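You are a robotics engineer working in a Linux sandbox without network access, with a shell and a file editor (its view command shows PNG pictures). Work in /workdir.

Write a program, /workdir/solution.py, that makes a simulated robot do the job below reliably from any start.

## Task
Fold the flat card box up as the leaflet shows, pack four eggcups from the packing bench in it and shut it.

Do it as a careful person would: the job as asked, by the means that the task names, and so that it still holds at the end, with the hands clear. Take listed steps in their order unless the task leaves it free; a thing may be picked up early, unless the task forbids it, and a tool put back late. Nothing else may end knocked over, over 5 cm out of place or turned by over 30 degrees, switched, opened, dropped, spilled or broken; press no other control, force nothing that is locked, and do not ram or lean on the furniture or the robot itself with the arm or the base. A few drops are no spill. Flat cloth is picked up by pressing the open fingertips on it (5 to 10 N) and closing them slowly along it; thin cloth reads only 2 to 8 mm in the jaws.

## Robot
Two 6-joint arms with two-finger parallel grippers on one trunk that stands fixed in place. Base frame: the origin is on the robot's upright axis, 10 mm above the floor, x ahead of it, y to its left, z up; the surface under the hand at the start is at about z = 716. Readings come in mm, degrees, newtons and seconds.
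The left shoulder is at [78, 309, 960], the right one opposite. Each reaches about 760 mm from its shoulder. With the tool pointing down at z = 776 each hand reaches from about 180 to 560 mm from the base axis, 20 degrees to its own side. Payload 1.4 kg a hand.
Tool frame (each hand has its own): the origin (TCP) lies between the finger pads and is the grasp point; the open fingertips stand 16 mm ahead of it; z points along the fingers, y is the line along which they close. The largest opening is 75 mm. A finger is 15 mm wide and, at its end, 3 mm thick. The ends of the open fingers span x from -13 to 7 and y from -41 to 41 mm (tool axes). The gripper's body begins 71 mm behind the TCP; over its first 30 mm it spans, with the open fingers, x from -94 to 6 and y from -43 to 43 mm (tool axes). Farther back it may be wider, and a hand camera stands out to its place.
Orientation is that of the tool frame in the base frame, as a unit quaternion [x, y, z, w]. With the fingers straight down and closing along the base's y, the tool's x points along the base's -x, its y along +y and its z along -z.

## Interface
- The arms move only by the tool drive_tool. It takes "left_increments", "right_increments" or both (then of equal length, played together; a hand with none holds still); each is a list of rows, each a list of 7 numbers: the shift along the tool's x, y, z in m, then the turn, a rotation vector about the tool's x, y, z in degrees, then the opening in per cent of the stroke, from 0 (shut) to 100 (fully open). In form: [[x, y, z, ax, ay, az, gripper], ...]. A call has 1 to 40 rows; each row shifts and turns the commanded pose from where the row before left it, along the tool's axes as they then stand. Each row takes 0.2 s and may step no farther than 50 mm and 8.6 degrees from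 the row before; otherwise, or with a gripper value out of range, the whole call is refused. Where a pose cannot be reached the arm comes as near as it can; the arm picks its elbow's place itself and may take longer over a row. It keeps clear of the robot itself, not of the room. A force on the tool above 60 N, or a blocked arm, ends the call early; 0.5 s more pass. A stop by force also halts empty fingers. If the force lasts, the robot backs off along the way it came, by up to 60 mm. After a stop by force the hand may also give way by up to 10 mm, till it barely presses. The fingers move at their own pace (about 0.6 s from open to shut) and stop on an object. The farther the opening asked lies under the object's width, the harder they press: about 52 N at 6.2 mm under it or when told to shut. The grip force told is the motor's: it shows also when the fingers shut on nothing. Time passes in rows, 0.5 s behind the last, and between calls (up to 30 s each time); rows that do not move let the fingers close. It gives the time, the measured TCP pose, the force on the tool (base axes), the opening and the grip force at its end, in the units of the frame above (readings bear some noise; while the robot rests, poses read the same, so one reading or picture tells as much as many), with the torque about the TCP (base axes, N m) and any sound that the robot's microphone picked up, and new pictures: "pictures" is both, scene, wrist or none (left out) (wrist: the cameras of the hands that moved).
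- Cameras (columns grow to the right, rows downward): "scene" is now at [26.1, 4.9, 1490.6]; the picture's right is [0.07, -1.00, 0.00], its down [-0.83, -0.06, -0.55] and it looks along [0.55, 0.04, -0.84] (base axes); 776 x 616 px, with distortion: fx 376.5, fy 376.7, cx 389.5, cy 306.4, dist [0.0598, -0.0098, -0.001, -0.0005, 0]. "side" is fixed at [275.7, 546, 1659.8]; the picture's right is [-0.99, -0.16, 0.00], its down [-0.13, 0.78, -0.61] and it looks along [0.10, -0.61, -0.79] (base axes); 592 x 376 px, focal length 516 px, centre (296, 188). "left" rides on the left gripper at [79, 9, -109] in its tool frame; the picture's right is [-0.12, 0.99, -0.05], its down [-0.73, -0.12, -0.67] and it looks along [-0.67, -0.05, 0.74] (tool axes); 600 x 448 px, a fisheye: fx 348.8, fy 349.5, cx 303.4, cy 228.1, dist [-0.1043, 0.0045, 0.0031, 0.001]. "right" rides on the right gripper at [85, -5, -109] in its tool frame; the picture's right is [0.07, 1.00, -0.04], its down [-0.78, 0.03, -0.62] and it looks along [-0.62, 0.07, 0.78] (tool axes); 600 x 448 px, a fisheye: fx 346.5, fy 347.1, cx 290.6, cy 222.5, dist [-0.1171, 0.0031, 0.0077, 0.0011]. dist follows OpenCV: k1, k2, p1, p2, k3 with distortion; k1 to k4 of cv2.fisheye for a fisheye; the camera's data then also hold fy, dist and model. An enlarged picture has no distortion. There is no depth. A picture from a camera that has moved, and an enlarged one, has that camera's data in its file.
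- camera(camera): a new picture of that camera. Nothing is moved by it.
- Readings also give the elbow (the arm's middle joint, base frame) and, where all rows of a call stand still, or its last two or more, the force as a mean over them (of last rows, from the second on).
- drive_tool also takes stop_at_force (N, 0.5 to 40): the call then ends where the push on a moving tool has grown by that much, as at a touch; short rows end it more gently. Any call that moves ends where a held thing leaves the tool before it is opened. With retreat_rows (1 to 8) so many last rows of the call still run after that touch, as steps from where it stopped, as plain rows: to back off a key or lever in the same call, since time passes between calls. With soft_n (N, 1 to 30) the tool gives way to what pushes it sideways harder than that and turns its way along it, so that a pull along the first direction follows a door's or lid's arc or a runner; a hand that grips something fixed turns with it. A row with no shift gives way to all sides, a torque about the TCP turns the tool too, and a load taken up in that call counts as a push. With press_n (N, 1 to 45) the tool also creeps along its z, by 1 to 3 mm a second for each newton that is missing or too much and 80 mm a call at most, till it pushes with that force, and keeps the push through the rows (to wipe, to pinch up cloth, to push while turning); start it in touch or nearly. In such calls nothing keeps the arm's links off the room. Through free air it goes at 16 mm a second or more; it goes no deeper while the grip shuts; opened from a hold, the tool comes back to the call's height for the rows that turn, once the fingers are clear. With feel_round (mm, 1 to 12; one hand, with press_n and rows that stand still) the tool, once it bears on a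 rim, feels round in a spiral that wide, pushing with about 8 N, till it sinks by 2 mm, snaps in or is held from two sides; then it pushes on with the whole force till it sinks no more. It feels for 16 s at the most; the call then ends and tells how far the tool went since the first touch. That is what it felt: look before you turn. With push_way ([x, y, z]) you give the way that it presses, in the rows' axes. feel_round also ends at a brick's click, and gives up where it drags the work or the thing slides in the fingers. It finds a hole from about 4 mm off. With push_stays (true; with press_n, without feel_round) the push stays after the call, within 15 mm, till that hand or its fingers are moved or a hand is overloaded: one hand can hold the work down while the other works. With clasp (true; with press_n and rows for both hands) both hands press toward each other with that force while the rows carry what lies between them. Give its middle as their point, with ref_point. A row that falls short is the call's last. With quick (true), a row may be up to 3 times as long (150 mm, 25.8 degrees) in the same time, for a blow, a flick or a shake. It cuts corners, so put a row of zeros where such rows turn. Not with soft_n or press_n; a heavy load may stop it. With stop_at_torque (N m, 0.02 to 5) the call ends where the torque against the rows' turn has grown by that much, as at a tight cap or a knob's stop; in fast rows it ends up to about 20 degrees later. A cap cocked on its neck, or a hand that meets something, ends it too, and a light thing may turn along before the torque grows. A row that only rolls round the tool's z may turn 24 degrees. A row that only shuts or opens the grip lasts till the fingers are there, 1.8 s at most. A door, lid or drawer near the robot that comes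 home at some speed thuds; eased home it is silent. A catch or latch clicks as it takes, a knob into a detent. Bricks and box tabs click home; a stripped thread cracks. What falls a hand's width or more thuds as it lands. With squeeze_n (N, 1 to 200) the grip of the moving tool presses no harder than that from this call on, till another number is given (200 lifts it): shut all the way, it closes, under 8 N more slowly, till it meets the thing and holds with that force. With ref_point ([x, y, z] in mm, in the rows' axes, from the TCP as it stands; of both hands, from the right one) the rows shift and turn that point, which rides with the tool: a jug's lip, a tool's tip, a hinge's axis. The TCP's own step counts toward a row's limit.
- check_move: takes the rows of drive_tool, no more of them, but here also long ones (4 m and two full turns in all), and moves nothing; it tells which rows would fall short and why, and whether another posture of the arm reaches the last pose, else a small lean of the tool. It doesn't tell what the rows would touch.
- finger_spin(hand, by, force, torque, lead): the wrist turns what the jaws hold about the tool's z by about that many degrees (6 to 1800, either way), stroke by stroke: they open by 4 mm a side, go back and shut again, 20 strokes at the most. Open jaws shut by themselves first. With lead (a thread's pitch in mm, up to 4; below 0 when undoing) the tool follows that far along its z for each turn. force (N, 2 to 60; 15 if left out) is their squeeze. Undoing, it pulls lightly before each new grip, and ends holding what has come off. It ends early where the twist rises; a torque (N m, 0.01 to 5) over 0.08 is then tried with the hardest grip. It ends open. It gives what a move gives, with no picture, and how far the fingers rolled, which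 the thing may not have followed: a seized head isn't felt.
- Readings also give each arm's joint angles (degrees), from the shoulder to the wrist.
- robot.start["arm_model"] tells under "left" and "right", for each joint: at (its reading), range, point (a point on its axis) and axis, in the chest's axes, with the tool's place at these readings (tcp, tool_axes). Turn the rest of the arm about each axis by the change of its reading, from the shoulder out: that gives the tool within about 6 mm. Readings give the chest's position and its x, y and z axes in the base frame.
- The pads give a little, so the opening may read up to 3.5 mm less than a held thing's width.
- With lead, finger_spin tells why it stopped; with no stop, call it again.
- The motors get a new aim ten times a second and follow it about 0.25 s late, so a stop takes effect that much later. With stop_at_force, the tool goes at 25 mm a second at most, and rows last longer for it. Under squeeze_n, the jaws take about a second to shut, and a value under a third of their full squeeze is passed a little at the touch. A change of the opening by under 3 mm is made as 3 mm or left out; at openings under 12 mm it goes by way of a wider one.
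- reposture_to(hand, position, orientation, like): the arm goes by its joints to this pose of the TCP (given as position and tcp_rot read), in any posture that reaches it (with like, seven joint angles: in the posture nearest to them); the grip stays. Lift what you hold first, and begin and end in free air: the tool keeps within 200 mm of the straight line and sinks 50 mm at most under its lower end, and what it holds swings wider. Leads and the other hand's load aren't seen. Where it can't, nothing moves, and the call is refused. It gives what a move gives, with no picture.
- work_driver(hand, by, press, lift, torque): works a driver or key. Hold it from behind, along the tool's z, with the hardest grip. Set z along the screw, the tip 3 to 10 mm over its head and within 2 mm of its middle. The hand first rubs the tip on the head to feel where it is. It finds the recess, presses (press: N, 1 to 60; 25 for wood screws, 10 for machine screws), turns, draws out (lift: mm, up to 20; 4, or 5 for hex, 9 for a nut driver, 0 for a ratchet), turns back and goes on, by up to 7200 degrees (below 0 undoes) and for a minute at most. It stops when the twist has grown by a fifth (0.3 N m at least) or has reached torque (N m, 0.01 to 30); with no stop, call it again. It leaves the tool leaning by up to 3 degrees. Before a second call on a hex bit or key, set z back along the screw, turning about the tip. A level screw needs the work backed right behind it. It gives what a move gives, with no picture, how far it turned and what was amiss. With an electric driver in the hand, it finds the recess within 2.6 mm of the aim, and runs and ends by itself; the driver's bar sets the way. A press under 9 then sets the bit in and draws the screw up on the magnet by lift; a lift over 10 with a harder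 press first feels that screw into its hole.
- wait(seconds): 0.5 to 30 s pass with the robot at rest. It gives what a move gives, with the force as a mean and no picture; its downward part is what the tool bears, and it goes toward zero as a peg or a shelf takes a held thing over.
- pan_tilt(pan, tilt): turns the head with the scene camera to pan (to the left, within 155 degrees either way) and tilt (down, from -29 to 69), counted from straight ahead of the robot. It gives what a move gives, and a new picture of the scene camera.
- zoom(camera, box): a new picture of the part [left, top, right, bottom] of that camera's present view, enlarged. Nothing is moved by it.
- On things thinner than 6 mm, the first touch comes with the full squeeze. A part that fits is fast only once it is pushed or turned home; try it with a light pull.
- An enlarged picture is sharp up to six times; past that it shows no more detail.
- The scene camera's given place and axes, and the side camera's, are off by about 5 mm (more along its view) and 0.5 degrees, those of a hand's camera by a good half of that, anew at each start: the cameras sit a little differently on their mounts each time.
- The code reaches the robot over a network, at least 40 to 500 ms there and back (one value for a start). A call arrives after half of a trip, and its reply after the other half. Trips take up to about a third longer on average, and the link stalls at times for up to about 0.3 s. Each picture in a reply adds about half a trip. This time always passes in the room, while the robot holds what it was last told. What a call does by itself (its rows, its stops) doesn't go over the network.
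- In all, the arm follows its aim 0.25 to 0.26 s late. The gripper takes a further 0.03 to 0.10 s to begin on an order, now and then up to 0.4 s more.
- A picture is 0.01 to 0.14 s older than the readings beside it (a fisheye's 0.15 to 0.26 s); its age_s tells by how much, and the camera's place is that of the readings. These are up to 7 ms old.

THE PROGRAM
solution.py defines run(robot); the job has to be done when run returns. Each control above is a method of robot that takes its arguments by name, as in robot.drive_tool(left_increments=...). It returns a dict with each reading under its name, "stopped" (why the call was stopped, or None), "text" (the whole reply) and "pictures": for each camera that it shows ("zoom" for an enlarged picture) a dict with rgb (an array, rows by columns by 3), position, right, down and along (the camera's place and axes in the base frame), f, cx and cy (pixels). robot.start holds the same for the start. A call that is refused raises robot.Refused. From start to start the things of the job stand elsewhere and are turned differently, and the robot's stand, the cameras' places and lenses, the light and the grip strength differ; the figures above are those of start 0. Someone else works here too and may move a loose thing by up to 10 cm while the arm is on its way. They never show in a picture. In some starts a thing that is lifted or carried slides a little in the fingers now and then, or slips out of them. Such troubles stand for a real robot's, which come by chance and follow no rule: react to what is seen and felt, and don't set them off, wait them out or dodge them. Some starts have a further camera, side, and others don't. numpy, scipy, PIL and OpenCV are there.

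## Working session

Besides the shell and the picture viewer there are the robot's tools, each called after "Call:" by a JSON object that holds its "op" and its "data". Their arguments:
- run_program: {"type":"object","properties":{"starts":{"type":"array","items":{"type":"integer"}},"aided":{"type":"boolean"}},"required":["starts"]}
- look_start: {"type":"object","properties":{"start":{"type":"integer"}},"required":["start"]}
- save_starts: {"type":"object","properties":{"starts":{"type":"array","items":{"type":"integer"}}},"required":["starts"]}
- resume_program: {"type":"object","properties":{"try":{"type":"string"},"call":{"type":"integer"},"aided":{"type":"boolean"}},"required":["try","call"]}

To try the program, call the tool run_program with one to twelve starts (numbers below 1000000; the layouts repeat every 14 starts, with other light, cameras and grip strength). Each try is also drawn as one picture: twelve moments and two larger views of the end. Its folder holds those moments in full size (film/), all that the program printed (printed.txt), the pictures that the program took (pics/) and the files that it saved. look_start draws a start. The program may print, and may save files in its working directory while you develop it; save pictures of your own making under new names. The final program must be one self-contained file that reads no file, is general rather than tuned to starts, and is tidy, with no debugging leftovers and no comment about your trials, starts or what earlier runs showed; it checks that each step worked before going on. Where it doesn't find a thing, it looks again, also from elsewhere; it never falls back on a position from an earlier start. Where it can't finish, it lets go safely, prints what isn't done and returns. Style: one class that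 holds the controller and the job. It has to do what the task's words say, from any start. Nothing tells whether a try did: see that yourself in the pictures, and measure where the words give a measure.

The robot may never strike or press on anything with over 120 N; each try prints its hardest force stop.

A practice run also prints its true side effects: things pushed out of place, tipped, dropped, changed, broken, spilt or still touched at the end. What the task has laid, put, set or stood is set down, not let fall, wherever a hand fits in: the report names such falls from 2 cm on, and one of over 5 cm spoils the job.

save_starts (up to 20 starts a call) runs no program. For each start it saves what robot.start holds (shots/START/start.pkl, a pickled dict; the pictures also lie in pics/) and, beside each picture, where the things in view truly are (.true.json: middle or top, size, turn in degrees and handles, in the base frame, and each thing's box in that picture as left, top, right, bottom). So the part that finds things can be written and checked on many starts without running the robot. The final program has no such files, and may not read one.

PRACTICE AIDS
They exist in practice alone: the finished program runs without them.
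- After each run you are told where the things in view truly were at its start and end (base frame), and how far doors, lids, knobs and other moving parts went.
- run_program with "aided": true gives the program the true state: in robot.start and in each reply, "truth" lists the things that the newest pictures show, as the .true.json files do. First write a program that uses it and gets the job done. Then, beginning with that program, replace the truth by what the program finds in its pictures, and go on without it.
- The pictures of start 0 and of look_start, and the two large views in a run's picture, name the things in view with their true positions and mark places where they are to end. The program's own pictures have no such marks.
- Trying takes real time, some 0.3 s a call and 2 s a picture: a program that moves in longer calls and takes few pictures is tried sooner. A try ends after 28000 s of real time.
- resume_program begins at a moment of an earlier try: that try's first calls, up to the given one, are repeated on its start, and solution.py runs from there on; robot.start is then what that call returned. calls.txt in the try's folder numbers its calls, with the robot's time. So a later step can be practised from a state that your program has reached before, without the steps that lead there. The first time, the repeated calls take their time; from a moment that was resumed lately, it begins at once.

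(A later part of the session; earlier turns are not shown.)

```bash
cd /workdir && cat src/d_see.py
```

```text
    # ------------------------------------------------------------------ the estimate

    def frames(self, state=None):
        """For each panel, the turn and shift that take points of the flat blank to the room."""
        state = self.state if state is None else state
        frames = {"floor": (turn(state[BOX[3]] * EZ), state[BOX[:3]])}
        for name in CREASES:
            parent, pivot, axis, _ = PANELS[name]
            pivot, step = np.array([*pivot, THICK / 2]), turn(np.array([*axis, 0]) * state[FOLD[name]])
            axes, shift = frames[parent]
            frames[name] = (axes @ step, shift + axes @ (pivot - step @ pivot))
        return frames

    def spot(self, x, y, z=0.0):
        """A point of the box frame in the room."""
        return self.state[BOX[:3]] + turn(self.state[BOX[3]] * EZ) @ [x, y, z]

    def shoot(self, camera, box=None, head=None):
        """A new picture, with what is needed to tell where it was truly taken from."""
        if box is not None:
            picture = self.call("zoom", camera=camera, box=[int(v) for v in box])["pictures"]["zoom"]
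        elif head is not None:
            picture = self.call("pan_tilt", pan=head[0], tilt=head[1])["pictures"][camera]
        else:
            picture = self.call("camera", camera=camera)["pictures"][camera]
        place = np.array(picture["position"], float)
        axes = Rotation.from_matrix(np.array([picture["right"], picture["down"], picture["along"]]).T).as_matrix()
        picture = dict(picture, camera=camera, told=(place, axes))
        if camera in HANDS:
            tcp, tool = self.read_pose(camera)
            picture.update(q=self.posture(camera), told=(tool.T @ (place - tcp), tool.T @ axes))
        picture["arms"] = {hand: (self.posture(hand), self.reply[hand + "_opening"]) for hand in HANDS}
        return picture

    def eye(self, picture):
        """A picture's true place and axes, and how these shift and turn with the unknowns."""
        camera, (place, axes) = picture["camera"], picture["told"]
        error = self.state[MOUNT[camera]] + self.state[JITTER]
        place, axes = place + axes @ error[:3], axes @ turn(error[3:])
        slopes = np.zeros((6, UNKNOWNS))
        if camera in HANDS:
            tcp, tool = self.true_pose(camera, picture["q"])
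            place, axes = tcp + tool @ place, tool @ axes
            slopes[:, ARM[camera]] = self.error_slopes(camera, picture["q"], place)
        slopes[:, MOUNT[camera]] = slopes[:, JITTER] = np.kron(np.eye(2), axes)
        return place, axes, slopes

    def pixels(self, picture, points):
        place, axes, _ = self.eye(picture)
        return project(picture, (points - place) @ axes)

    def pixel_slopes(self, picture, points, owners=None):
        """How the pixels of points move with the unknowns (points by 2 by unknowns); owners names their panels."""
        place, axes, slopes = self.eye(picture)
        rays = points - place
        lens = np.stack([project(picture, (rays + e / 2) @ axes) - project(picture, (rays - e / 2) @ axes)
                         for e in np.eye(3)], -1)
        moves = np.radians(np.cross(rays[:, :, None], slopes[None, 3:], axis=1)) - slopes[:3]
        if owners is not None:
            moves[:, :, BOX[:3]] += np.eye(3)
            moves[:, :, BOX[3]] += np.radians(np.cross(EZ, points - self.state[BOX[:3]]))
            for name, (turned, shift) in list(self.frames().items())[1:]:
                riders = np.isin(owners, branch(name))
                pivot, axis = turned @ [*PANELS[name][1], THICK / 2] + shift, turned @ [*PANELS[name][2], 0]
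                moves[riders, :, FOLD[name]] = np.radians(np.cross(axis, points[riders] - pivot))
        return lens @ moves

    def correct(self, prior, slopes, misses, weights):
        """One step from the present estimate to the best fit of prior and misses; gives the doubt that is left."""
        root = np.linalg.cholesky(self.doubt + 1e-9 * np.eye(UNKNOWNS))
        scaled = (slopes * np.sqrt(weights)[:, None]) @ root
        doubt = root @ np.linalg.inv(np.eye(UNKNOWNS) + scaled.T @ scaled) @ root.T
        self.state = prior + doubt @ slopes.T @ (weights * (misses + slopes @ (self.state - prior)))
        return (doubt + doubt.T) / 2

    def forget(self, unknowns, spreads, values=None):
        self.doubt[unknowns], self.doubt[:, unknowns] = 0, 0
        self.doubt[unknowns, unknowns] = np.square(spreads)
        if values is not None:
            self.state[unknowns] = values

    def arm_balls(self, picture):
        """The balls of both arms that may hide things in a picture."""
        if "balls" not in picture:
            balls = [self.balls(hand, q, grip, self.true_pose(hand, q)) for hand, (q, grip) in picture["arms"].items()]
            picture["balls"] = np.vstack([b[:24] if hand == picture["camera"] else b for hand, b in zip(HANDS, balls)])
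        return picture["balls"]

    def behind_arms(self, picture, place, points):
        balls = self.arm_balls(picture)
        centres, reach = balls[:, :3] - place, np.linalg.norm(points - place, axis=1)[:, None]
        along = unit(points - place) @ centres.T
        return ((np.sum(centres ** 2, 1) - along ** 2 < (1.15 * balls[:, 3] + 3) ** 2)
                & (along > 0) & (along < reach + 10)).any(1)

    def outline(self, picture, place, state, names):
        """The card's edges in view, where a face that looks upward ends: points, the ways off it, and panels."""
        frames, folds = self.frames(state), np.r_[state[list(FOLD.values())], 90]
        points, outs, tangents, owners = [], [], [], []
        for name in (name for name in EDGES if name in names):
            (middle, out, crease), (axes, shift) = EDGES[name], frames[name]
            sharp = np.abs(folds[crease]) > 40
            middle, out = middle[sharp] @ axes.T + shift, out[sharp] @ axes.T
            face = axes[:, 2] * np.sign((place - shift - THICK / 2 * axes[:, 2]) @ axes[:, 2]) + 0 * out
            on_end = (np.sum((place - middle) * out, 1) > 0) & (out[:, 2] > face[:, 2]) & (out[:, 2] > 0.3)
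            for chosen, side, way in ((~on_end & (face[:, 2] > 0.3), 1, out), (on_end, 1, face), (on_end, -1, -face)):
                points.append((middle + side * THICK / 2 * face)[chosen])
                outs.append(way[chosen])
                tangents.append(np.cross(out, face)[chosen])
                owners += [name] * chosen.sum()
        points, outs, tangents, owners = np.vstack(points), np.vstack(outs), np.vstack(tangents), np.array(owners)
        hidden = self.behind_arms(picture, place, points)
        for i, (name, (axes, shift)) in enumerate(frames.items()):
            start, end = (points + 0.4 * outs - shift) @ axes, (place - shift) @ axes
            for level in (0, THICK):
                t = (level - start[:, 2]) / (end[2] - start[:, 2] + 1e-9)
                hidden |= (t > 1e-3) & (t < 1) & (panel_at(start + t[:, None] * (end - start)) == i) & (owners != name)
        return points[~hidden], outs[~hidden], tangents[~hidden], owners[~hidden]

    def edge_pixels(self, picture, state, names):
        """The edges in view as points, panels, pixels and the picture's directions from light to dark."""
        place, axes, _ = self.eye(picture)
        points, outs, tangents, owners = self.outline(picture, place, state, names)
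        at, off, along = (project(picture, (points + step - place) @ axes) for step in (0, outs, tangents))
        across = unit((along - at)[:, ::-1] * (1, -1))
        across *= np.sign(np.sum((off - at) * across, 1))[:, None]
        inside = ((at > 4) & (at < np.array(picture["rgb"].shape[1::-1]) - 5)).all(1)
        inside &= unit(points - place) @ axes[:, 2] > 0.6
        return points[inside], owners[inside], at[inside], across[inside]

    @staticmethod
    def drops(picture, at, across, span):
        """Steps of up to span pixels across each edge, and how much the picture's red falls at each of them."""
        steps = np.arange(-span - 1.5, span + 1.6, 0.25)
        profile = sample(cv2.GaussianBlur(picture["rgb"][..., 0].astype(np.float32), (0, 0), 0.9),
                         at[:, None] + steps[:, None] * across[:, None])
        return steps[6:-6], np.nan_to_num(profile[:, :-12] - profile[:, 12:])

    def fit(self, picture, names=PANELS):
        """Corrects the estimate by the card's edges in a picture; gives how many were found, of how many."""
        self.forget(JITTER, np.repeat((0.8, 0.2) if picture["camera"] in HANDS else (0.2, 0.02), 3), 0)
        prior = self.state.copy()
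        for span in (24, 16, 10, 6, 4, 3):
            points, owners, at, across = self.edge_pixels(picture, self.state, names)
            if len(points) < 20:
                self.state = prior
                return 0, len(points)
            slopes = np.einsum("ni,niu->nu", across, self.pixel_slopes(picture, points, owners))
            limit = np.minimum(span, 3 + 3 * np.sqrt(np.sum(slopes @ self.doubt * slopes, 1)))
            steps, drop = self.drops(picture, at, across, span)
            drop *= np.abs(steps) <= limit[:, None]
            misses = steps[drop.argmax(1)]
            found = (drop.max(1) > 12) & (np.abs(misses) < limit - 0.3)
            guess, left = self.state, misses
            for scale in (span, span / 2, span / 4, span / 4):
                self.state = guess
                doubt = self.correct(prior, slopes, misses, found / (1 + (left / scale) ** 2) ** 2 / (2 * scale) ** 2)
                left = misses - slopes @ (self.state - guess)
        good = int(np.sum(found & (np.abs(left) < 1.5)))
        self.last = (at + misses[:, None] * across, found & (np.abs(left) < 1.5), at, self.state[JITTER].copy())
        if good < max(20, 0.4 * len(points)):
            self.state = prior
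            return 0, len(points)
        self.doubt, self.state[JITTER] = doubt, 0
        return good, len(points)

    def support(self, pictures, unknowns, values, names):
        """How well the pictures bear out the edges of some panels, were some unknowns to have these values."""
        state, total = self.state.copy(), 0
        state[unknowns] = values
        for picture in pictures:
            _, _, at, across = self.edge_pixels(picture, state, names)
            steps, drop = self.drops(picture, at, across, 3)
            total += np.sum((np.minimum(drop / 25, 1) * (1 - (steps / 5) ** 2)).max(1, initial=0) - 0.4)
        return total

    def measure(self, cameras, folds):
        """Measures the box's place and the folds that were worked on, each given as (least, likely, most)."""
        pictures = [self.overview() if camera == "scene" else self.shoot(camera) for camera in cameras]
        still = set(PANELS).difference(*map(branch, folds))
        self.forget([FOLD[name] for name in folds], 3, [likely for _, likely, _ in folds.values()])
        self.forget([FOLD[name] for name in still & FOLD.keys()], 1.5)
        self.forget(BOX[[0, 1, 3]], (6, 6, 2.5))
        doubt = self.doubt.copy()
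        if not sum(self.fit(picture, still)[0] for picture in pictures):
            return False
        for name, (least, likely, most) in folds.items():
            names = set(branch(name)).difference(*map(branch, folds.keys() & branch(name)[1:]))
            self.state[FOLD[name]] = max(np.arange(least, most + 1, 2.5), key=lambda angle:
                                         self.support(pictures, FOLD[name], angle, names) - abs(angle - likely) / 30)
        self.doubt = doubt
        return sum(self.fit(picture)[0] for picture in pictures) > 40

    def gauge_mount(self, hand):
        """Corrects a hand camera's place on its bracket by where it sees the fingertips over the card."""
        whole = self.shoot(hand)
        for side in (1, -1):
            tcp, tool = self.true_pose(hand, whole["q"])
            apex = (tcp + tool @ [6.5, side * (self.reply[hand + "_opening"] / 2 + 1.5), TIP[2]])[None]
            picture = self.shoot(hand, np.tile(self.pixels(whole, apex)[0], 2) + (-52, -39, 52, 39))
            light = cv2.GaussianBlur(picture["rgb"][..., 0], (0, 0), 2)
            _, labels = cv2.connectedComponents(np.uint8(light < np.mean(np.percentile(light, (3, 70)))))
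            rows, columns = np.nonzero(labels == np.bincount(labels[-1], minlength=2)[1:].argmax() + 1)
            if len(rows) < 2000 or rows.min() < 5:
                continue
            seen = np.array([columns[rows < rows.min() + 15].mean(), rows.min()])
            slopes = self.pixel_slopes(picture, apex)[0]
            slopes[:, np.r_[ARM[hand], JITTER]] = 0
            self.doubt = self.correct(self.state, slopes, seen - self.pixels(picture, apex)[0], np.full(2, 1 / 16))

    def bench_map(self, picture, lift=0.0, corner=MAP_ORIGIN, shape=(400, 800), step=2.0):
        """The picture as seen from straight above; the pixel at row r and column c shows corner + step (r, c)."""
        grid = corner + step * np.moveaxis(np.indices(shape), 0, -1)
        at = self.pixels(picture, np.dstack([grid, np.full(shape, self.state[BOX[2]] + lift)])).astype(np.float32)
        return cv2.remap(picture["rgb"].astype(np.float32), at[..., 0], at[..., 1], cv2.INTER_LINEAR)

    def corners(self):
        """The corners of each panel in the room."""
        return [np.array([(*p, THICK / 2) for p in PANELS[name][3]]) @ axes.T + shift
                for name, (axes, shift) in self.frames().items()]

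    def find_box(self, picture):
        """Sets the box's place to where its shape best fits a light, yellow patch; gives that fit."""
        view, eye, middle = self.bench_map(picture), self.eye(picture)[0], self.spot(0, 0)
        yellow = cv2.copyMakeBorder(np.clip(1.5 * view[..., 0] - view[..., 2] - 0.3 * view[..., 1], 0, None),
                                    170, 170, 170, 170, cv2.BORDER_REPLICATE)
        fits = []
        for angle in np.arange(-60, 60.1, 2.5):
            self.state[BOX[3]], shape = angle, np.zeros((381, 381), np.float32)
            for corners in self.corners():
                shadow = eye + (corners - eye) * (middle[2] - eye[2]) / (corners[:, 2:] - eye[2])
                cv2.fillPoly(shape, [np.int32(np.round((shadow - middle)[:, 1::-1] / 2)) + 190], 1)
            kernel = shape - cv2.GaussianBlur(shape, (0, 0), 6)
            _, score, _, at = cv2.minMaxLoc(cv2.matchTemplate(yellow, 2 * kernel / np.abs(kernel).sum(), cv2.TM_CCORR))
            fits.append((score, *MAP_ORIGIN + 2 * (np.array(at[::-1]) + 20), angle))
        self.forget(BOX[[0, 1, 3]], (30, 30, 5), max(fits)[1:])
        return max(fits)[0]

    def overview(self):
        """An enlarged picture of the box from the head."""
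        at = self.pixels(self.scene, np.vstack(self.corners()))
        half = max(np.ptp(at, axis=0) / (2, 1.6)) + 22
        return self.shoot("scene", np.tile((at.min(0) + at.max(0)) / 2, 2) + half * np.array([-1, -0.8, 1, 0.8]))

    def find_paper(self, picture):
        """The places that white things such as the leaflet cover: as light as the card, but bluer."""
        view = cv2.blur(self.bench_map(picture), (3, 3))[::4, ::4]
        card = sample(picture["rgb"].astype(float), self.pixels(picture, self.spot(0, 0)[None]))[0]
        white = (view[..., 1] > 0.8 * card[1]) & (view[..., 2] * card[0] > 1.15 * card[2] * view[..., 0])
        places = MAP_ORIGIN + 8 * np.argwhere(cv2.morphologyEx(np.uint8(white), cv2.MORPH_OPEN, np.ones((3, 3))))
        return np.vstack([places[places[:, 0] > 400], (1000, 0)])

    def find_cups(self, picture, middle=(480, 100), half=400):
        """The feet of the eggcups about a place, the clearest first.  Each shows as a light ring with a dark inside."""
        def shifted(image, by):
            return np.roll(image, -np.round(by[:2]).astype(int), (0, 1))

        corner = np.subtract(middle[:2], half)
        view = self.bench_map(picture, CUP_HEIGHT, corner, (2 * half, 2 * half), 1.0)
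        light, rings = np.log(cv2.GaussianBlur(view[..., 1:].mean(2), (0, 0), 1.2) + 20), np.zeros((4, *view.shape[:2]))
        for out in map(heading, range(0, 360, 10)):
            ridge = np.clip(light - np.maximum(shifted(light, -6 * out) + 0.05, shifted(light, 5 * out)), -0.05, 0.2)
            rings += [shifted(ridge, radius * out) / (36 * 0.2) for radius in (20, 21.5, 23, 24.5)]
        score, cups = cv2.GaussianBlur(rings.max(0), (0, 0), 1), []
        while score.max() > 0.3:
            at = np.unravel_index(score.argmax(), score.shape)
            self.scores = getattr(self, "scores", []) + [score.max()]  # DEV
            cups.append(np.r_[corner + at, self.state[BOX[2]]])
            cv2.circle(score, (int(at[1]), int(at[0])), 40, 0, -1)
        self.rest = score.max()  # DEV
        return cups

    def find_edge(self, picture, inward, middle, least):
        """The nearest strong, straight change of colour beyond the eggcups, as (inward normal, offset)."""
        light, edges = np.log(picture["rgb"] + 20.0), []
        for normal in map(heading, inward + np.arange(-15, 15.1, 1)):
            offsets = min(cup @ normal for cup in self.cups) - np.arange(10, 400, 2)
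            along = np.cross(EZ, normal)
            points = (offsets[:, None, None] * normal + (middle @ along + np.arange(-200, 200, 4)[:, None]) * along
                      + self.state[BOX[2]] * EZ)
            strips = sample(light, self.pixels(picture, points)).reshape(len(offsets), 10, -1, 3).mean(2)
            sums = np.cumsum(np.nan_to_num(strips, nan=3), 0)
            steps = np.median(np.linalg.norm(sums[12:] - 2 * sums[6:-6] + sums[:-12], axis=2), 1) / 6
            edges += [(step, offset - middle @ normal, normal, offset) for step, offset in zip(steps, offsets[6:] - 1)]
        least = min(least, 0.8 * max(edge[0] for edge in edges))
        strong = [edge for edge in edges if edge[0] > least]
        nearest = max(edge[1] for edge in strong)
        self.rest = max((edge for edge in strong if edge[1] > nearest - 20), key=lambda edge: edge[0])[0]  # DEV
        return max((edge for edge in strong if edge[1] > nearest - 20), key=lambda edge: edge[0])[2:]
```

```bash
cd /workdir && sed -n 1,250p src/e_act.py
```

```text
    # ------------------------------------------------------------------ ways of the hands

    def way(self, point, axes, grip=None, force=(0, 0, 0), at=(0, 0, 0)):
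        """A way that is given in the box frame; the force acts at an offset from the fingertips' middle."""
        box = turn(self.state[BOX[3]] * EZ)
        return Way(self.spot(*point), box @ axes, grip, np.r_[box @ force, box @ np.cross(at, force)])

    def local(self, point):
        return turn(-self.state[BOX[3]] * EZ) @ (point - self.state[BOX[:3]])

    def obstacles(self):
        """Small balls that cover the rims of the eggcups and the edges of the box."""
        balls = [(*cup + 18 * heading(angle) + 27 * EZ, 8) for cup in self.cups for angle in range(0, 360, 45)]
        for corners in self.corners():
            for a, b in zip(corners, np.roll(corners, 1, 0)):
                balls += [(*p, THICK / 2) for p in np.linspace(a, b, 2 + int(np.linalg.norm(b - a) / 12))]
        return np.array(balls)

    def margin(self, hand, ways, obstacles, least=-np.inf):
        """The least room that an arm has at these ways, in its joints and from all that is about it."""
        other = self.balls(OTHER[hand], self.goal[OTHER[hand]], self.grip[OTHER[hand]])
        q, room = None, np.inf
        for way in ways:
            q, miss = self.solve(hand, way.point, way.axes, q, self.chain)
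            if miss > 1:
                return -50 - miss
            balls = self.balls(hand, q, self.grip[hand] if way.grip is None else way.grip)
            body = np.delete(balls, [0, 1, 2, 9, 10, 11], 0)
            rooms = np.array([1.2 * np.abs(self.model[hand]["range"] - q[:, None]).min() - 6, 0.6 * (q[2] - 25),
                              (body[:, 2] - body[:, 3]).min() - self.state[BOX[2]] + 4, self.gap(body, obstacles) + 6,
                              self.trunk_gap(balls) / 2 - 3, self.gap(balls, other) / 2 - 3])
            self.rooms = np.minimum(rooms, self.rooms if room < np.inf else rooms)  # DEV
            room = min(room, -4 * np.log(np.exp(-rooms / 4).sum()))
            if room <= least:
                break
        return room

    def choose(self, hand, options, ways, ample=15):
        """The first option whose ways leave the arm ample room, or else the one that leaves it the most."""
        obstacles, best, most = self.obstacles(), None, -np.inf
        for option in options:
            room = self.margin(hand, ways(option), obstacles, most)
            if room > most:
                best, most = option, room
            if room > ample:
                break
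        return best

    def here(self, hand):
        return Way(*self.tip(hand, self.goal[hand]), self.grip[hand], self.force[hand])

    def above(self, way, height=SAFE):
        level = max(way.point[2], self.state[BOX[2]] + height + self.hang(way.axes))
        return way._replace(point=np.r_[way.point[:2], level], force=FREE)

    def rise(self, hand, height=SAFE):
        way = self.here(hand)
        self.move({hand: [way._replace(force=way.force / 2), way._replace(force=FREE), self.above(way, height)]})

    def visit(self, hand, way, height=SAFE):
        """Takes a hand up, over and down to a way."""
        if self.here(hand).point[2] < self.above(self.here(hand), height).point[2] - 3:
            self.rise(hand, height)
        self.swing(hand, self.above(way, height))
        self.move({hand: [way]})

    def retire(self, hand):
        """Takes a hand out of the other's way and out of the head's view."""
        side = 1 if hand == "left" else -1
        way = Way(np.array([200, side * 560, self.state[BOX[2]] + 230]), down(side * 60))
        if np.linalg.norm(self.here(hand).point - way.point) > 50:
            self.rise(hand)
            self.swing(hand, way)

    def hold(self, hand, x, y, force=24):
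        """Pins the card to the bench with shut fingers."""
        side = -1 if hand == "left" else 1
        axes = down(side * -5, 35, side * 70)
        self.visit(hand, self.way((x, y, 15), axes, 0))
        force = min(force, 22 / np.abs(self.levers(hand, self.goal[hand])[:, 2] / STIFFNESS).max())
        self.move({hand: [self.way((x, y, THICK + 3), axes, 0, (0, 0, -share * force))
                          for share in (0, 0.2, 0.5, 1)]}, 6)

    # ------------------------------------------------------------------ creases

    def finger(self, point, axes, grip, side, force=(0, 0, 0)):
        """The way that puts the lowest corner of the pad on a side at a point of the box frame."""
        at = axes[:, 1] * np.sign(axes[:, 1] @ side) * grip / 2 - axes[:, 0] * np.clip(60 * axes[2, 0], -7, 6)
        return self.way(point - at, axes, grip, force, at)

    def stance(self, hand, crease, out, width, roll):
        """Tool axes with the pads along a crease that lies on the bench, and the place on it to work at."""
        def placed(option):
            flip, tilt, along = option
            axes = turn(roll * heading(out + 90)) @ down(out + 90 * flip, tilt, out + 90 * flip)
            return axes, np.r_[crease, 0] + along * heading(out + 90 * flip)

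        def ways(option):
            axes, foot = placed(option)
            return [self.finger(foot + u * heading(out) + z * EZ, axes, 60, heading(out))
                    for u, z in ((width + 8, 0), (width + 8, SAFE), (-0.7 * width, 15))]

        return placed(self.choose(hand, [(f, t, a) for t in (20, 30, 10, 40) for f in (1, -1)
                                         for a in (0, -20, -40, 20)], ways, 8))

    def prise(self, hand, crease, out, width, squeeze):
        """Pinches a flat panel's edge against a finger that stands behind its crease, and rolls it up."""
        def jaws(option, angle, spare=None, press=0.0, share=0.8, lift=0.0):
            flip, tilt, along = option
            span = (14 + width * heading(angle)[0]) * heading(out) + (width * heading(angle)[1] - THICK) * EZ
            grip = min(STROKE, np.linalg.norm(span) + (spare or 0))
            axes = turn(np.degrees(np.arcsin(unit(span)[2])) * heading(out - 90)) @ down(out + 90 * flip, tilt, out + 90 * flip)
            foot = np.r_[crease, THICK + lift + 7 * np.sin(np.radians(tilt))] + along * heading(out + 90) - 14 * heading(out)
            return self.way(foot + grip / 2 * unit(span), axes, 0 if spare is None else grip,
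                            -press * (EZ + 0.12 * (spare is None) * heading(out)), -share * span / 2)

        option = self.choose(hand, [(f, t, a) for t in (0, 5, 10) for f in (1, -1) for a in (0, -20, 20)],
                             lambda o: [jaws(o, 0, 8, lift=15), jaws(o, 54, 8)], -1)
        self.visit(hand, jaws(option, 25, 8, lift=40))
        self.move({hand: [jaws(option, 0, 8, lift=10)]})
        self.move({hand: [jaws(option, -1, 7, press, 0) for press in (0, 3, 5)]
                   + [jaws(option, -1, 7, k * PRESS, 0.5 * k) for k in (0.4, 0.7, 1)]}, 5)
        self.move({hand: [jaws(option, -1, None, PRESS, 0.5)] * 4}, 5, squeeze_n=squeeze)
        self.pad("pinch", hand, crease, out)
        self.move({hand: [jaws(option, angle, None, PRESS) for angle in np.arange(0, 25, 1.5)]})
        self.pad("a 24", hand, crease, out)
        if self.reply[hand + "_opening"] > width - 4:
            self.move({hand: [jaws(option, angle, None, PRESS) for angle in range(27, 55, 3)]}, squeeze_n=12)
            self.pad("a 54", hand, crease, out)
            self.move({hand: [jaws(option, angle, 2, PRESS) for angle in range(48, 24, -6)]}, squeeze_n=200)
        self.move({hand: [jaws(option, 24, 4, press) for press in (PRESS, PRESS, PRESS / 2, 0, 0)]
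                   + [jaws(option, 24, 6, lift=lift) for lift in (5, 40)]}, squeeze_n=200)

    def bend(self, hand, crease, out, width, start, top, press=0.0, dwell=0):
        """Pushes a panel that stands at start over to top and lets it come back slowly."""
        axes, foot = self.stance(hand, crease, out, width, 0)
        reach = width - 12

        def pad(angle, torque=0.0, off=0.0, press=0.0):
            c, s = heading(angle)[:2]
            if angle <= 90:
                u, z, force = width * c + THICK / 2, max(4, width * s - 12), np.array([-1, 0]) / (width * max(s, 0.6))
            else:
                u, z, force = reach * c + THICK / 2 * s, reach * s + THICK / 2 * (1 - c), np.array([-s, c]) / reach
            return self.finger(foot + (u + off) * heading(out) + z * EZ, axes, 50, heading(out),
                               (torque * force[0] - 0.6 * s * press) * heading(out) + (torque * force[1] - press) * EZ)

        self.visit(hand, pad(start, off=9))
        torque = MOMENT
        self.move({hand: [pad(start, k * torque) for k in (0, 0.3, 0.6, 0.8)]
                   + [pad(a, torque) for a in np.linspace(start, 105, 13)]}, 8)
        for _ in range(3):
            self.pad("torque %.0f" % torque, hand, crease, out)
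            behind = (self.local(self.tip(hand)[0]) - self.local(pad(105).point)) @ heading(out)
            if behind < 4:
                break
            torque += 0.12 * min(behind, 10) * reach
            self.move({hand: [pad(105, torque)] * 2})
        self.move({hand: [pad(a, torque) for a in np.arange(110, top, 6)]
                   + [pad(top, torque, press=k * press) for k in (0, 0.5, 1)]}, 8)
        if dwell:
            self.call("wait", seconds=dwell)
        self.pad("bent", hand, crease, out)
        self.move({hand: [pad(top * (KEEP + k * (1 - KEEP)), torque * max(k, 0)) for k in np.arange(1, -0.25, -0.1)]}, 8)
        self.pad("off", hand, crease, out)
        self.rise(hand)

    def tuck(self, hand, across, along, top=157):
        """One finger takes an ear round its crease, low down at first; then the other backs the side from outside."""
        start = self.state[FOLD[("far" if across > 0 else "near") + (" front ear" if along > 0 else " back ear")]]
        out, ahead = across * EX, along * EY
        crease = 80 * out + 83 * ahead

        def jaws(tilt, angle, push=0.0, off=0.0):
            c, s = heading(angle)[:2]
            low = np.interp(angle, (-30, 5, 40, 70), (0, 1, 1, 0))
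            inner = 4 - 40 * s + 5 * c + off
            grip = max(0, np.interp(angle, (110, top), (22, 1)) - inner) * np.interp(angle, (45, 70), (0, 1))
            axes = down((28 * low * across - 90) * along, tilt, -90 * along)
            point = crease + inner * out + (40 * c + 5 * s + 15 - 7 * low) * ahead + (20 - 11 * low) * EZ
            return self.finger(point, axes, grip, -out, -push * (c * out + s * ahead) * np.interp(angle, (130, top), (1, 0)))

        tilt = self.choose(hand, (40, 33, 47),
                           lambda t: [self.above(jaws(t, start, off=20)), jaws(t, 5), jaws(t, 40), jaws(t, top)], 6)
        self.visit(hand, jaws(tilt, start, off=20))
        self.move({hand: [jaws(tilt, a, 0.7) for a in np.linspace(start, 30, 8)]}, 10)
        self.pad('30', hand, crease[:2], 90 - 90 * across, -1)
        self.move({hand: [jaws(tilt, a, 1) for a in np.linspace(38, top, 16)]}, 10)
        self.call("wait", seconds=4)
        self.pad("top", hand, crease[:2], 90 - 90 * across, -1)
        self.move({hand: [jaws(tilt, a, (a - 80) / (top - 80)) for a in np.linspace(top, 75, 9)]}, 10)
        self.pad("off", hand, crease[:2], 90 - 90 * across, -1)
        self.rise(hand)

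    def card(self, name, point, **folds):
        """Where a point of the flat blank would be in the box frame with these folds, and its panel's axes."""
        state = self.state.copy()
        state[BOX], state[[FOLD[crease] for crease in folds]] = 0, list(folds.values())
        axes, shift = self.frames(state)[name]
        return axes @ point + shift, axes

    def hem(self, front, roll):
        """The outside of the front wall and the inner wall: the ridge between them, and the axes of each."""
        rim = np.interp(roll, (20, 50, 140, 180), (2, 12, 18, 85))
        ridge, inner = self.card("inner", (0, 144.5, 0), front=front, rim=rim, inner=roll - rim)
        return ridge, turn(front * EX), inner

    def raise_front(self, hand):
        """Shut fingers wedge under the inner wall's edge and push the front wall upright."""
        def wedge(tilt, front, share=1.0, off=0.0):
            ridge, _, inner = self.hem(front, 8 + 32 * share)
            return self.finger(ridge + 34 * inner[:, 1] + off * EY, turn(-35 * EX) @ down(0, tilt, 0), 0, -EY,
                               share * MOMENT / 90 * unit([0, -1, 0.9 - front / 70]))

        tilt = self.choose(hand, (10, 20, 30), lambda t: [wedge(t, 0), wedge(t, 85)], 6)
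        self.visit(hand, wedge(tilt, 0, 0, 25))
        self.move({hand: [wedge(tilt, front, min(1, front / 10)) for front in range(0, 86, 5)]}, 8)
        self.call("wait", seconds=6)
        self.pad("up", hand, (0, 86.5), 90, -1)
        self.move({hand: [wedge(tilt, 35 + 50 * k, k) for k in np.linspace(1, 0, 8)]}, 10)
        self.pad("off", hand, (0, 86.5), 90, -1)

    def crease_hem(self, hand):
        """The jaws take the inner wall by its faces and break its crease."""
        def jaws(tilt, front, roll, grip, torques=(0, 0), depth=22):
            ridge, _, inner = self.hem(front, roll)
            force = np.cross(EX, ridge - 86.5 * EY) * MOMENT * (torques[0] - torques[1]) / 58 ** 2
            way = self.way(ridge + inner @ [0, depth, THICK / 2], turn((front + roll - 90) * EX) @ down(0, tilt, 0),
                           grip, force, -depth * inner[:, 1])
            return way._replace(force=way.force + np.r_[0, 0, 0, MOMENT * torques[1] * heading(self.state[BOX[3]])])

        tilt = self.choose(hand, (10, 20, 30), lambda t: [jaws(t, 47, 20, 70), jaws(t, 26, 96, 0)], 6)
        self.visit(hand, jaws(tilt, 47, 20, 70, depth=65), 130)
        self.move({hand: [jaws(tilt, 47, 20, 70)] + [jaws(tilt, 47, 20, 0)] * 4}, 10)
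        self.pad("pinch", hand, (0, 86.5), 90, -1)
        self.move({hand: [jaws(tilt, 38, 55, 0, (0, 0.7)), jaws(tilt, 26, 96, 0, (-0.2, 0.6))]}, 6)
        self.call("wait", seconds=5)
        self.pad("broken", hand, (0, 86.5), 90, -1)
        self.move({hand: [jaws(tilt, 45, 55, 0), jaws(tilt, 64, 44, 0, (0.3, -0.1))]}, 6)
        self.pad("up", hand, (0, 86.5), 90, -1)
        self.move({hand: [jaws(tilt, 45, 55, 0)] + [jaws(tilt, 45, 55, 60)] * 3 + [jaws(tilt, 45, 55, 60, depth=70)]}, 8)
        self.pad("off", hand, (0, 86.5), 90, -1)

    def roll_hem(self, hand):
        """One finger backs the front wall, the other rolls the inner wall over the ears; then the jaws pinch both."""
        stages = np.array([(44, 74, 60, 12), (62, 85, 54, 0), (72, 95, 38, 0), (72, 112, 24, 0), (76, 140, 8, 0),
                           (88, 162, 0, 0)])  # the front wall's angle, the roll, the hand's lean, the outer finger's gap

        def jaws(tilt, stage, off=0.0):
            front, roll, lean, gap = (np.interp(stage, range(len(stages)), v) for v in stages.T)
```

```bash
cd /workdir && sed -n 250,440p src/e_act.py
```

```text
            front, roll, lean, gap = (np.interp(stage, range(len(stages)), v) for v in stages.T)
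            ridge, wall, inner = self.hem(front, roll)
            point, across = ridge + 33 * inner[:, 1], turn(-lean * EX) @ EY
            force = np.interp(roll, (60, 115), (0, 0.7)) * MOMENT / 33 * inner[:, 2]
            force += max(0, MOMENT * (front - 45) / 43 - np.cross(point - 86.5 * EY, force)[0]) / 46 * wall[:, 2]
            grip = ((wall @ [0, 53, -THICK / 2] + (0, 86.5, THICK / 2) - point)
                    @ (across if front + lean < 90 else wall[:, 2] / (wall[:, 2] @ across)))
            return self.finger(point + (13, off, 0), turn(-lean * EX) @ down(0, tilt, 0), grip + gap, -EY, force * (off == 0))

        tilt = self.choose(hand, (10, 20, 30), lambda t: [jaws(t, 0, 45), jaws(t, 2), jaws(t, 5)], 6)
        self.visit(hand, jaws(tilt, 0, 45), 130)
        self.move({hand: [jaws(tilt, 0, 1)]}, 8)
        self.pad("s 0", hand, (0, 86.5), 90, -1)
        self.move({hand: [jaws(tilt, k) for k in np.arange(1, 25) / 6]}, 8)
        self.pad("s 4", hand, (0, 86.5), 90, -1)
        pinch = [self.way((20, min(83.5, 91 - grip / 2), z), down(0, tilt, 0), grip, (0, 0, -press))
                 for z, grip, press in ((38, 30, 5), (32, 30, 6), (28, 27, 6), (27, 23, 4), (27, 19, 3), (27, 0, 6))]
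        self.move({hand: pinch + pinch[-1:] * 3}, 4, squeeze_n=30)
        self.pad("shut", hand, (0, 86.5), 90, -1)

    def latch_hem(self):
        """The right hand stops the inner wall's foot; the left one lets go of it and presses it down by its rim."""
        def stop(y, z, force=(0, 0, 0)):
            return self.way((-35, wall + y, z), down(-15, 55, 75), 0, force)

        self.rise("right", 15)
        wall = self.local(self.tip("left")[0])[1]
        self.move({"right": [stop(-30, 15), stop(-8, 10), stop(-7, 9, (0, 2, 0))]}, 12)
        self.move({"right": [stop(-7, 6, (0, 4, -press)) for press in (2, 5, 9.5, 9.5)]}, 6)
        self.pad("stop", "right", (0, 86.5), 90, 1)
        self.pad("left", "left", (0, 86.5), 90, -1)
        x, wall, _ = self.local(self.tip("left")[0])
        axes = turn(-self.state[BOX[3]] * EZ) @ self.here("left").axes
        self.move({"left": [self.way((x, wall, z), axes, 26) for z in (27, 27, 27, 27, 70)]}, squeeze_n=200)
        self.pad("up", "left", (0, 86.5), 90, -1)
        self.move({"left": [self.way((x, wall - 1.5, z), axes, 0, (0, 0, -press))
                            for z, press in ((70, 0), (66, 0), (58, 0), (57, 10))]}, 4)
        self.pad("10", "left", (0, 86.5), 90, -1)
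        for press in (20, 30, 40):
            self.move({"left": [self.way((x, wall - 1.5, 55), axes, 0, (0, 0, -press))]}, 4)
            self.pad("%d" % press, "left", (0, 86.5), 90, -1)
        self.rise("left")
        self.pad("off", "left", (0, 86.5), 90, -1)
        self.move({"right": [stop(-8, 6), stop(-25, 15)]})
        self.pad("off", "left", (0, 86.5), 90, -1)

    def raise_back(self):
        """One finger gets under the end of the lid and lifts it until the back wall is upright."""
        flap = self.state[FOLD["flap"]]

        def under(tilt, back, push=0.0, off=0.0):
            name, y = ("flap", -324) if flap < 35 else ("lid", -287)
            point, _ = self.card(name, (0, y, -3), back=back, lid=back / 6)
            return self.finger(np.array([0, point[1] - off, max(point[2] - 3, 3)]), turn(50 * EX) @ down(0, tilt, 0),
                               70, -EY, push * turn(-back * EX) @ (0, 0.5, 1))

        tilt = self.choose("right", (10, 20, 30), lambda t: [under(t, 0, off=45), under(t, 35, off=80), under(t, 90)], 3)
        self.visit("right", under(tilt, 0, off=45))
        self.move({"right": [under(tilt, 0)]}, 8)
        self.move({"right": [under(tilt, back, 0.7) for back in range(0, 91, 5)]}, 12)
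        self.pad("up", "right", (0, -86.5), -90, 1)
        self.move({"right": [under(tilt, back) for back in (75, 60, 45, 35)]}, 15)
        self.pad("rest", "right", (0, -86.5), -90, 1)
        self.move({"right": [under(tilt, 35, off=80)]})

    def lay_lid(self):
        """The other finger takes the lid back down to the bench."""
        def over(back, push=0.0, off=0.0):
            point, axes = self.card("lid", (0, -287, THICK + off), back=back, lid=back / 10)
            return self.finger(point, down(0, 10, 0), STROKE, EY, -push * axes[:, 2])

        self.move({"right": [over(55, off=10)] + [over(back, 0.5) for back in range(50, -1, -10)] + [over(0, 3)]}, 15)
        self.move({"right": [over(15, off=5)]})
        self.pad("flat", "right", (0, -86.5), -90, -1)

    def shut_lid(self):
        """The right hand brings the lid over and backs the box; the left one tucks the flap in and presses it home."""
        def behind(angle, push=0.0, brace=0.0, off=0.0):
            back = min(90, angle / 1.15)
            point, axes = self.card("lid", (0, -197, -off), back=back, lid=angle - back)
            force = push * unit(axes[:, 2] * (1, np.interp(angle, (140, 160), (1, 0)), 1)) + brace * EY
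            return self.finger(point, turn(np.interp(angle, (90, 163), (55, 36)) * EX) @ down(0, 5, 0), STROKE, EY, force)

        def ahead(y, z, force=(0, 0, 0)):
            return self.way((0, y, z), turn(-50 * EX) @ down(0, 5, 0), 0, force)

        def on_flap(angle, flap, share, off=0.0):
            point, axes = self.card("flap", (0, -324, -2 - off), back=90, lid=angle - 90, flap=flap)
            force = share * MOMENT / 25 * axes[:, 2]
            return {"left": ahead(*point[1:], force), "right": behind(angle, 1.5, -force[1])}

        def both(steps, pace):
            self.move({hand: [step[hand] for step in steps] for hand in HANDS}, pace)
            self.pad("R", "right", (0, -86.5), -90, 1)
            self.pad("L", "left", (0, 86.5), 90, 1)

        rest, flap = self.state[[FOLD["back"], FOLD["lid"]]].sum(), self.state[FOLD["flap"]]
        self.visit("left", ahead(105, 42))
        start = behind(rest - 15, off=40)
        self.visit("right", start._replace(point=self.spot(0, -325, 60)))
        self.move({"right": [start], "left": [ahead(91, 42)]})
        steps = []
        for angle in np.linspace(rest, 163, 24):
            push = np.interp(angle, (rest, 100, 115), (0, 1.3, 2.2))
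            steps.append({"right": behind(angle, push),
                          "left": ahead(91, 42, -push * np.interp(angle, (110, 160), (1, 0)) * EY)})
        both(steps[:10], 6)
        both(steps[10:17], 6)
        both(steps[17:], 6)
        self.move({"left": [ahead(125, 55), ahead(125, 100), on_flap(163, flap, 0, 10)["left"]]})
        both([on_flap(163, flap + k * (105 - flap), min(1, 0.3 + k)) for k in np.linspace(0, 1, 10)], 5)
        self.shoot("left")
        both([on_flap(angle, 105, 1) for angle in (166, 169, 171)], 4)
        both([on_flap(171, 88, share) for share in (0.6, 0.3, 0)] + [on_flap(171, 88, 0, 8)], 4)
        self.move({"left": [ahead(90, 95), ahead(55, 90)] + [ahead(55, z, -push * EZ) for z, push in ((75, 0), (55, 8), (53, 12))]}, 6)
        self.pad("home", "left", (0, 86.5), 90, 1)
        for hand in HANDS:
            self.rise(hand)
            self.pad("off", hand, (0, 86.5), 90, 1)

    # ------------------------------------------------------------------ carrying

    def drag(self, hand, grasp, place):
        """Presses two fingertips on the card at grasp and slides the box to place (x, y, turn)."""
        start = self.state[BOX].copy()
        end = np.array([*place[:2], start[2], place[2]])

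        def fingers(axes, share, press=0.0, lift=0.0):
            self.state[BOX] = start + share * (end - start)
            way = self.way((*grasp, THICK + 7 * abs(axes[2, 0]) + lift), axes, STROKE, (0, 0, -press))
            self.state[BOX] = start
            return way

        axes = self.choose(hand, [down(yaw, lean, yaw) for lean in (0, 10, 20, 30) for yaw in range(-90, 91, 15)],
                           lambda a: [self.above(fingers(a, 0)), fingers(a, 0), fingers(a, 1)])
        self.visit(hand, fingers(axes, 0, lift=12))
        pull = np.r_[2.5 * unit(fingers(axes, 1).point - fingers(axes, 0).point), 0, 0, 0]
        self.move({hand: [fingers(axes, 0, press) for press in (0, 5, 10, 10)]}, 6)
        first, last = (fingers(axes, share, 10) for share in (0.1, 1))
        self.move({hand: [way._replace(force=way.force + pull) for way in (first, last)]}, 10)
        for _ in range(3):
            point, axes = self.tip(hand)
            pull += np.r_[0.1 * np.clip(last.point - point, -15, 15)[:2], 0, 0, 0, 80 * turn_vector(last.axes @ axes.T)[2]]
            self.move({hand: [last._replace(force=last.force + pull)]})
        self.move({hand: [last._replace(force=last.force + share * pull) for share in (0.5, 0, 0)]})
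        self.rise(hand)
        self.state[BOX] = end

    def cup_way(self, foot, yaw, lean, grip):
        """The jaws about an eggcup that stands at foot."""
        yaw += self.state[BOX[3]]
        return Way(foot + 15 * EZ + (0.5 + 12 * np.tan(np.radians(lean))) * heading(yaw), down(yaw, lean, yaw), grip)

    def cup_grips(self, cup, place):
        """The yaw and lean with which the left hand takes an eggcup, and those with which it sets it down."""
        def ways(foot, option, grip):
            return [self.cup_way(foot, *option, grip), self.above(self.cup_way(foot, *option, grip))]

        def best(foot, lean, grip):
            ahead = bearing(foot - self.model["left"]["point"][0]) * (not self.packed(foot))
            return self.choose("left", [(yaw, lean) for yaw in sorted(range(-120, 61, 15), key=lambda y: abs(y - ahead))],
                               lambda option: ways(foot, option, grip), 6)

        return self.choose("left", ((best(cup, lean, STROKE), best(place, lean, 60)) for lean in (10, 20, 30, 0, 38, 46, 55)),
                           lambda pair: ways(cup, pair[0], STROKE) + ways(place, pair[1], 60), 4)

    def carry(self, cup, place):
        """Takes the eggcup that stands at cup and sets it down at place; tells whether it got there."""
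        pick, put = self.cup_grips(cup, place)
        self.visit("left", self.above(self.cup_way(cup, *pick, STROKE)))
        seen = [foot for foot in self.find_cups(self.shoot("left"), cup, 70) if np.linalg.norm(foot - cup) < 25]
        if not seen:
            return False
        self.move({"left": [self.cup_way(seen[0] + lift * EZ, *pick, STROKE) for lift in (35, 0)]}, 10)
        self.move({"left": [self.cup_way(seen[0], *pick, 0)] * 5}, squeeze_n=20)
        for way in (self.above(self.cup_way(seen[0], *pick, 0)), self.above(self.cup_way(place, *put, 0)),
                    self.cup_way(place + 10 * EZ, *put, 0), self.cup_way(place - 2 * EZ, *put, 0)):
            if self.reply["left_opening"] > 30:
                self.move({"left": [way]}, 15 if way.point[2] > place[2] + 20 else 4)
        width = self.reply["left_opening"]
        self.move({"left": [self.here("left")._replace(grip=min(STROKE, width + 10))] * 2}, squeeze_n=200)
        self.rise("left")
        return width > 30

    def packed(self, cup):
        return np.abs(self.local(cup)[:2]).max() < 75
```

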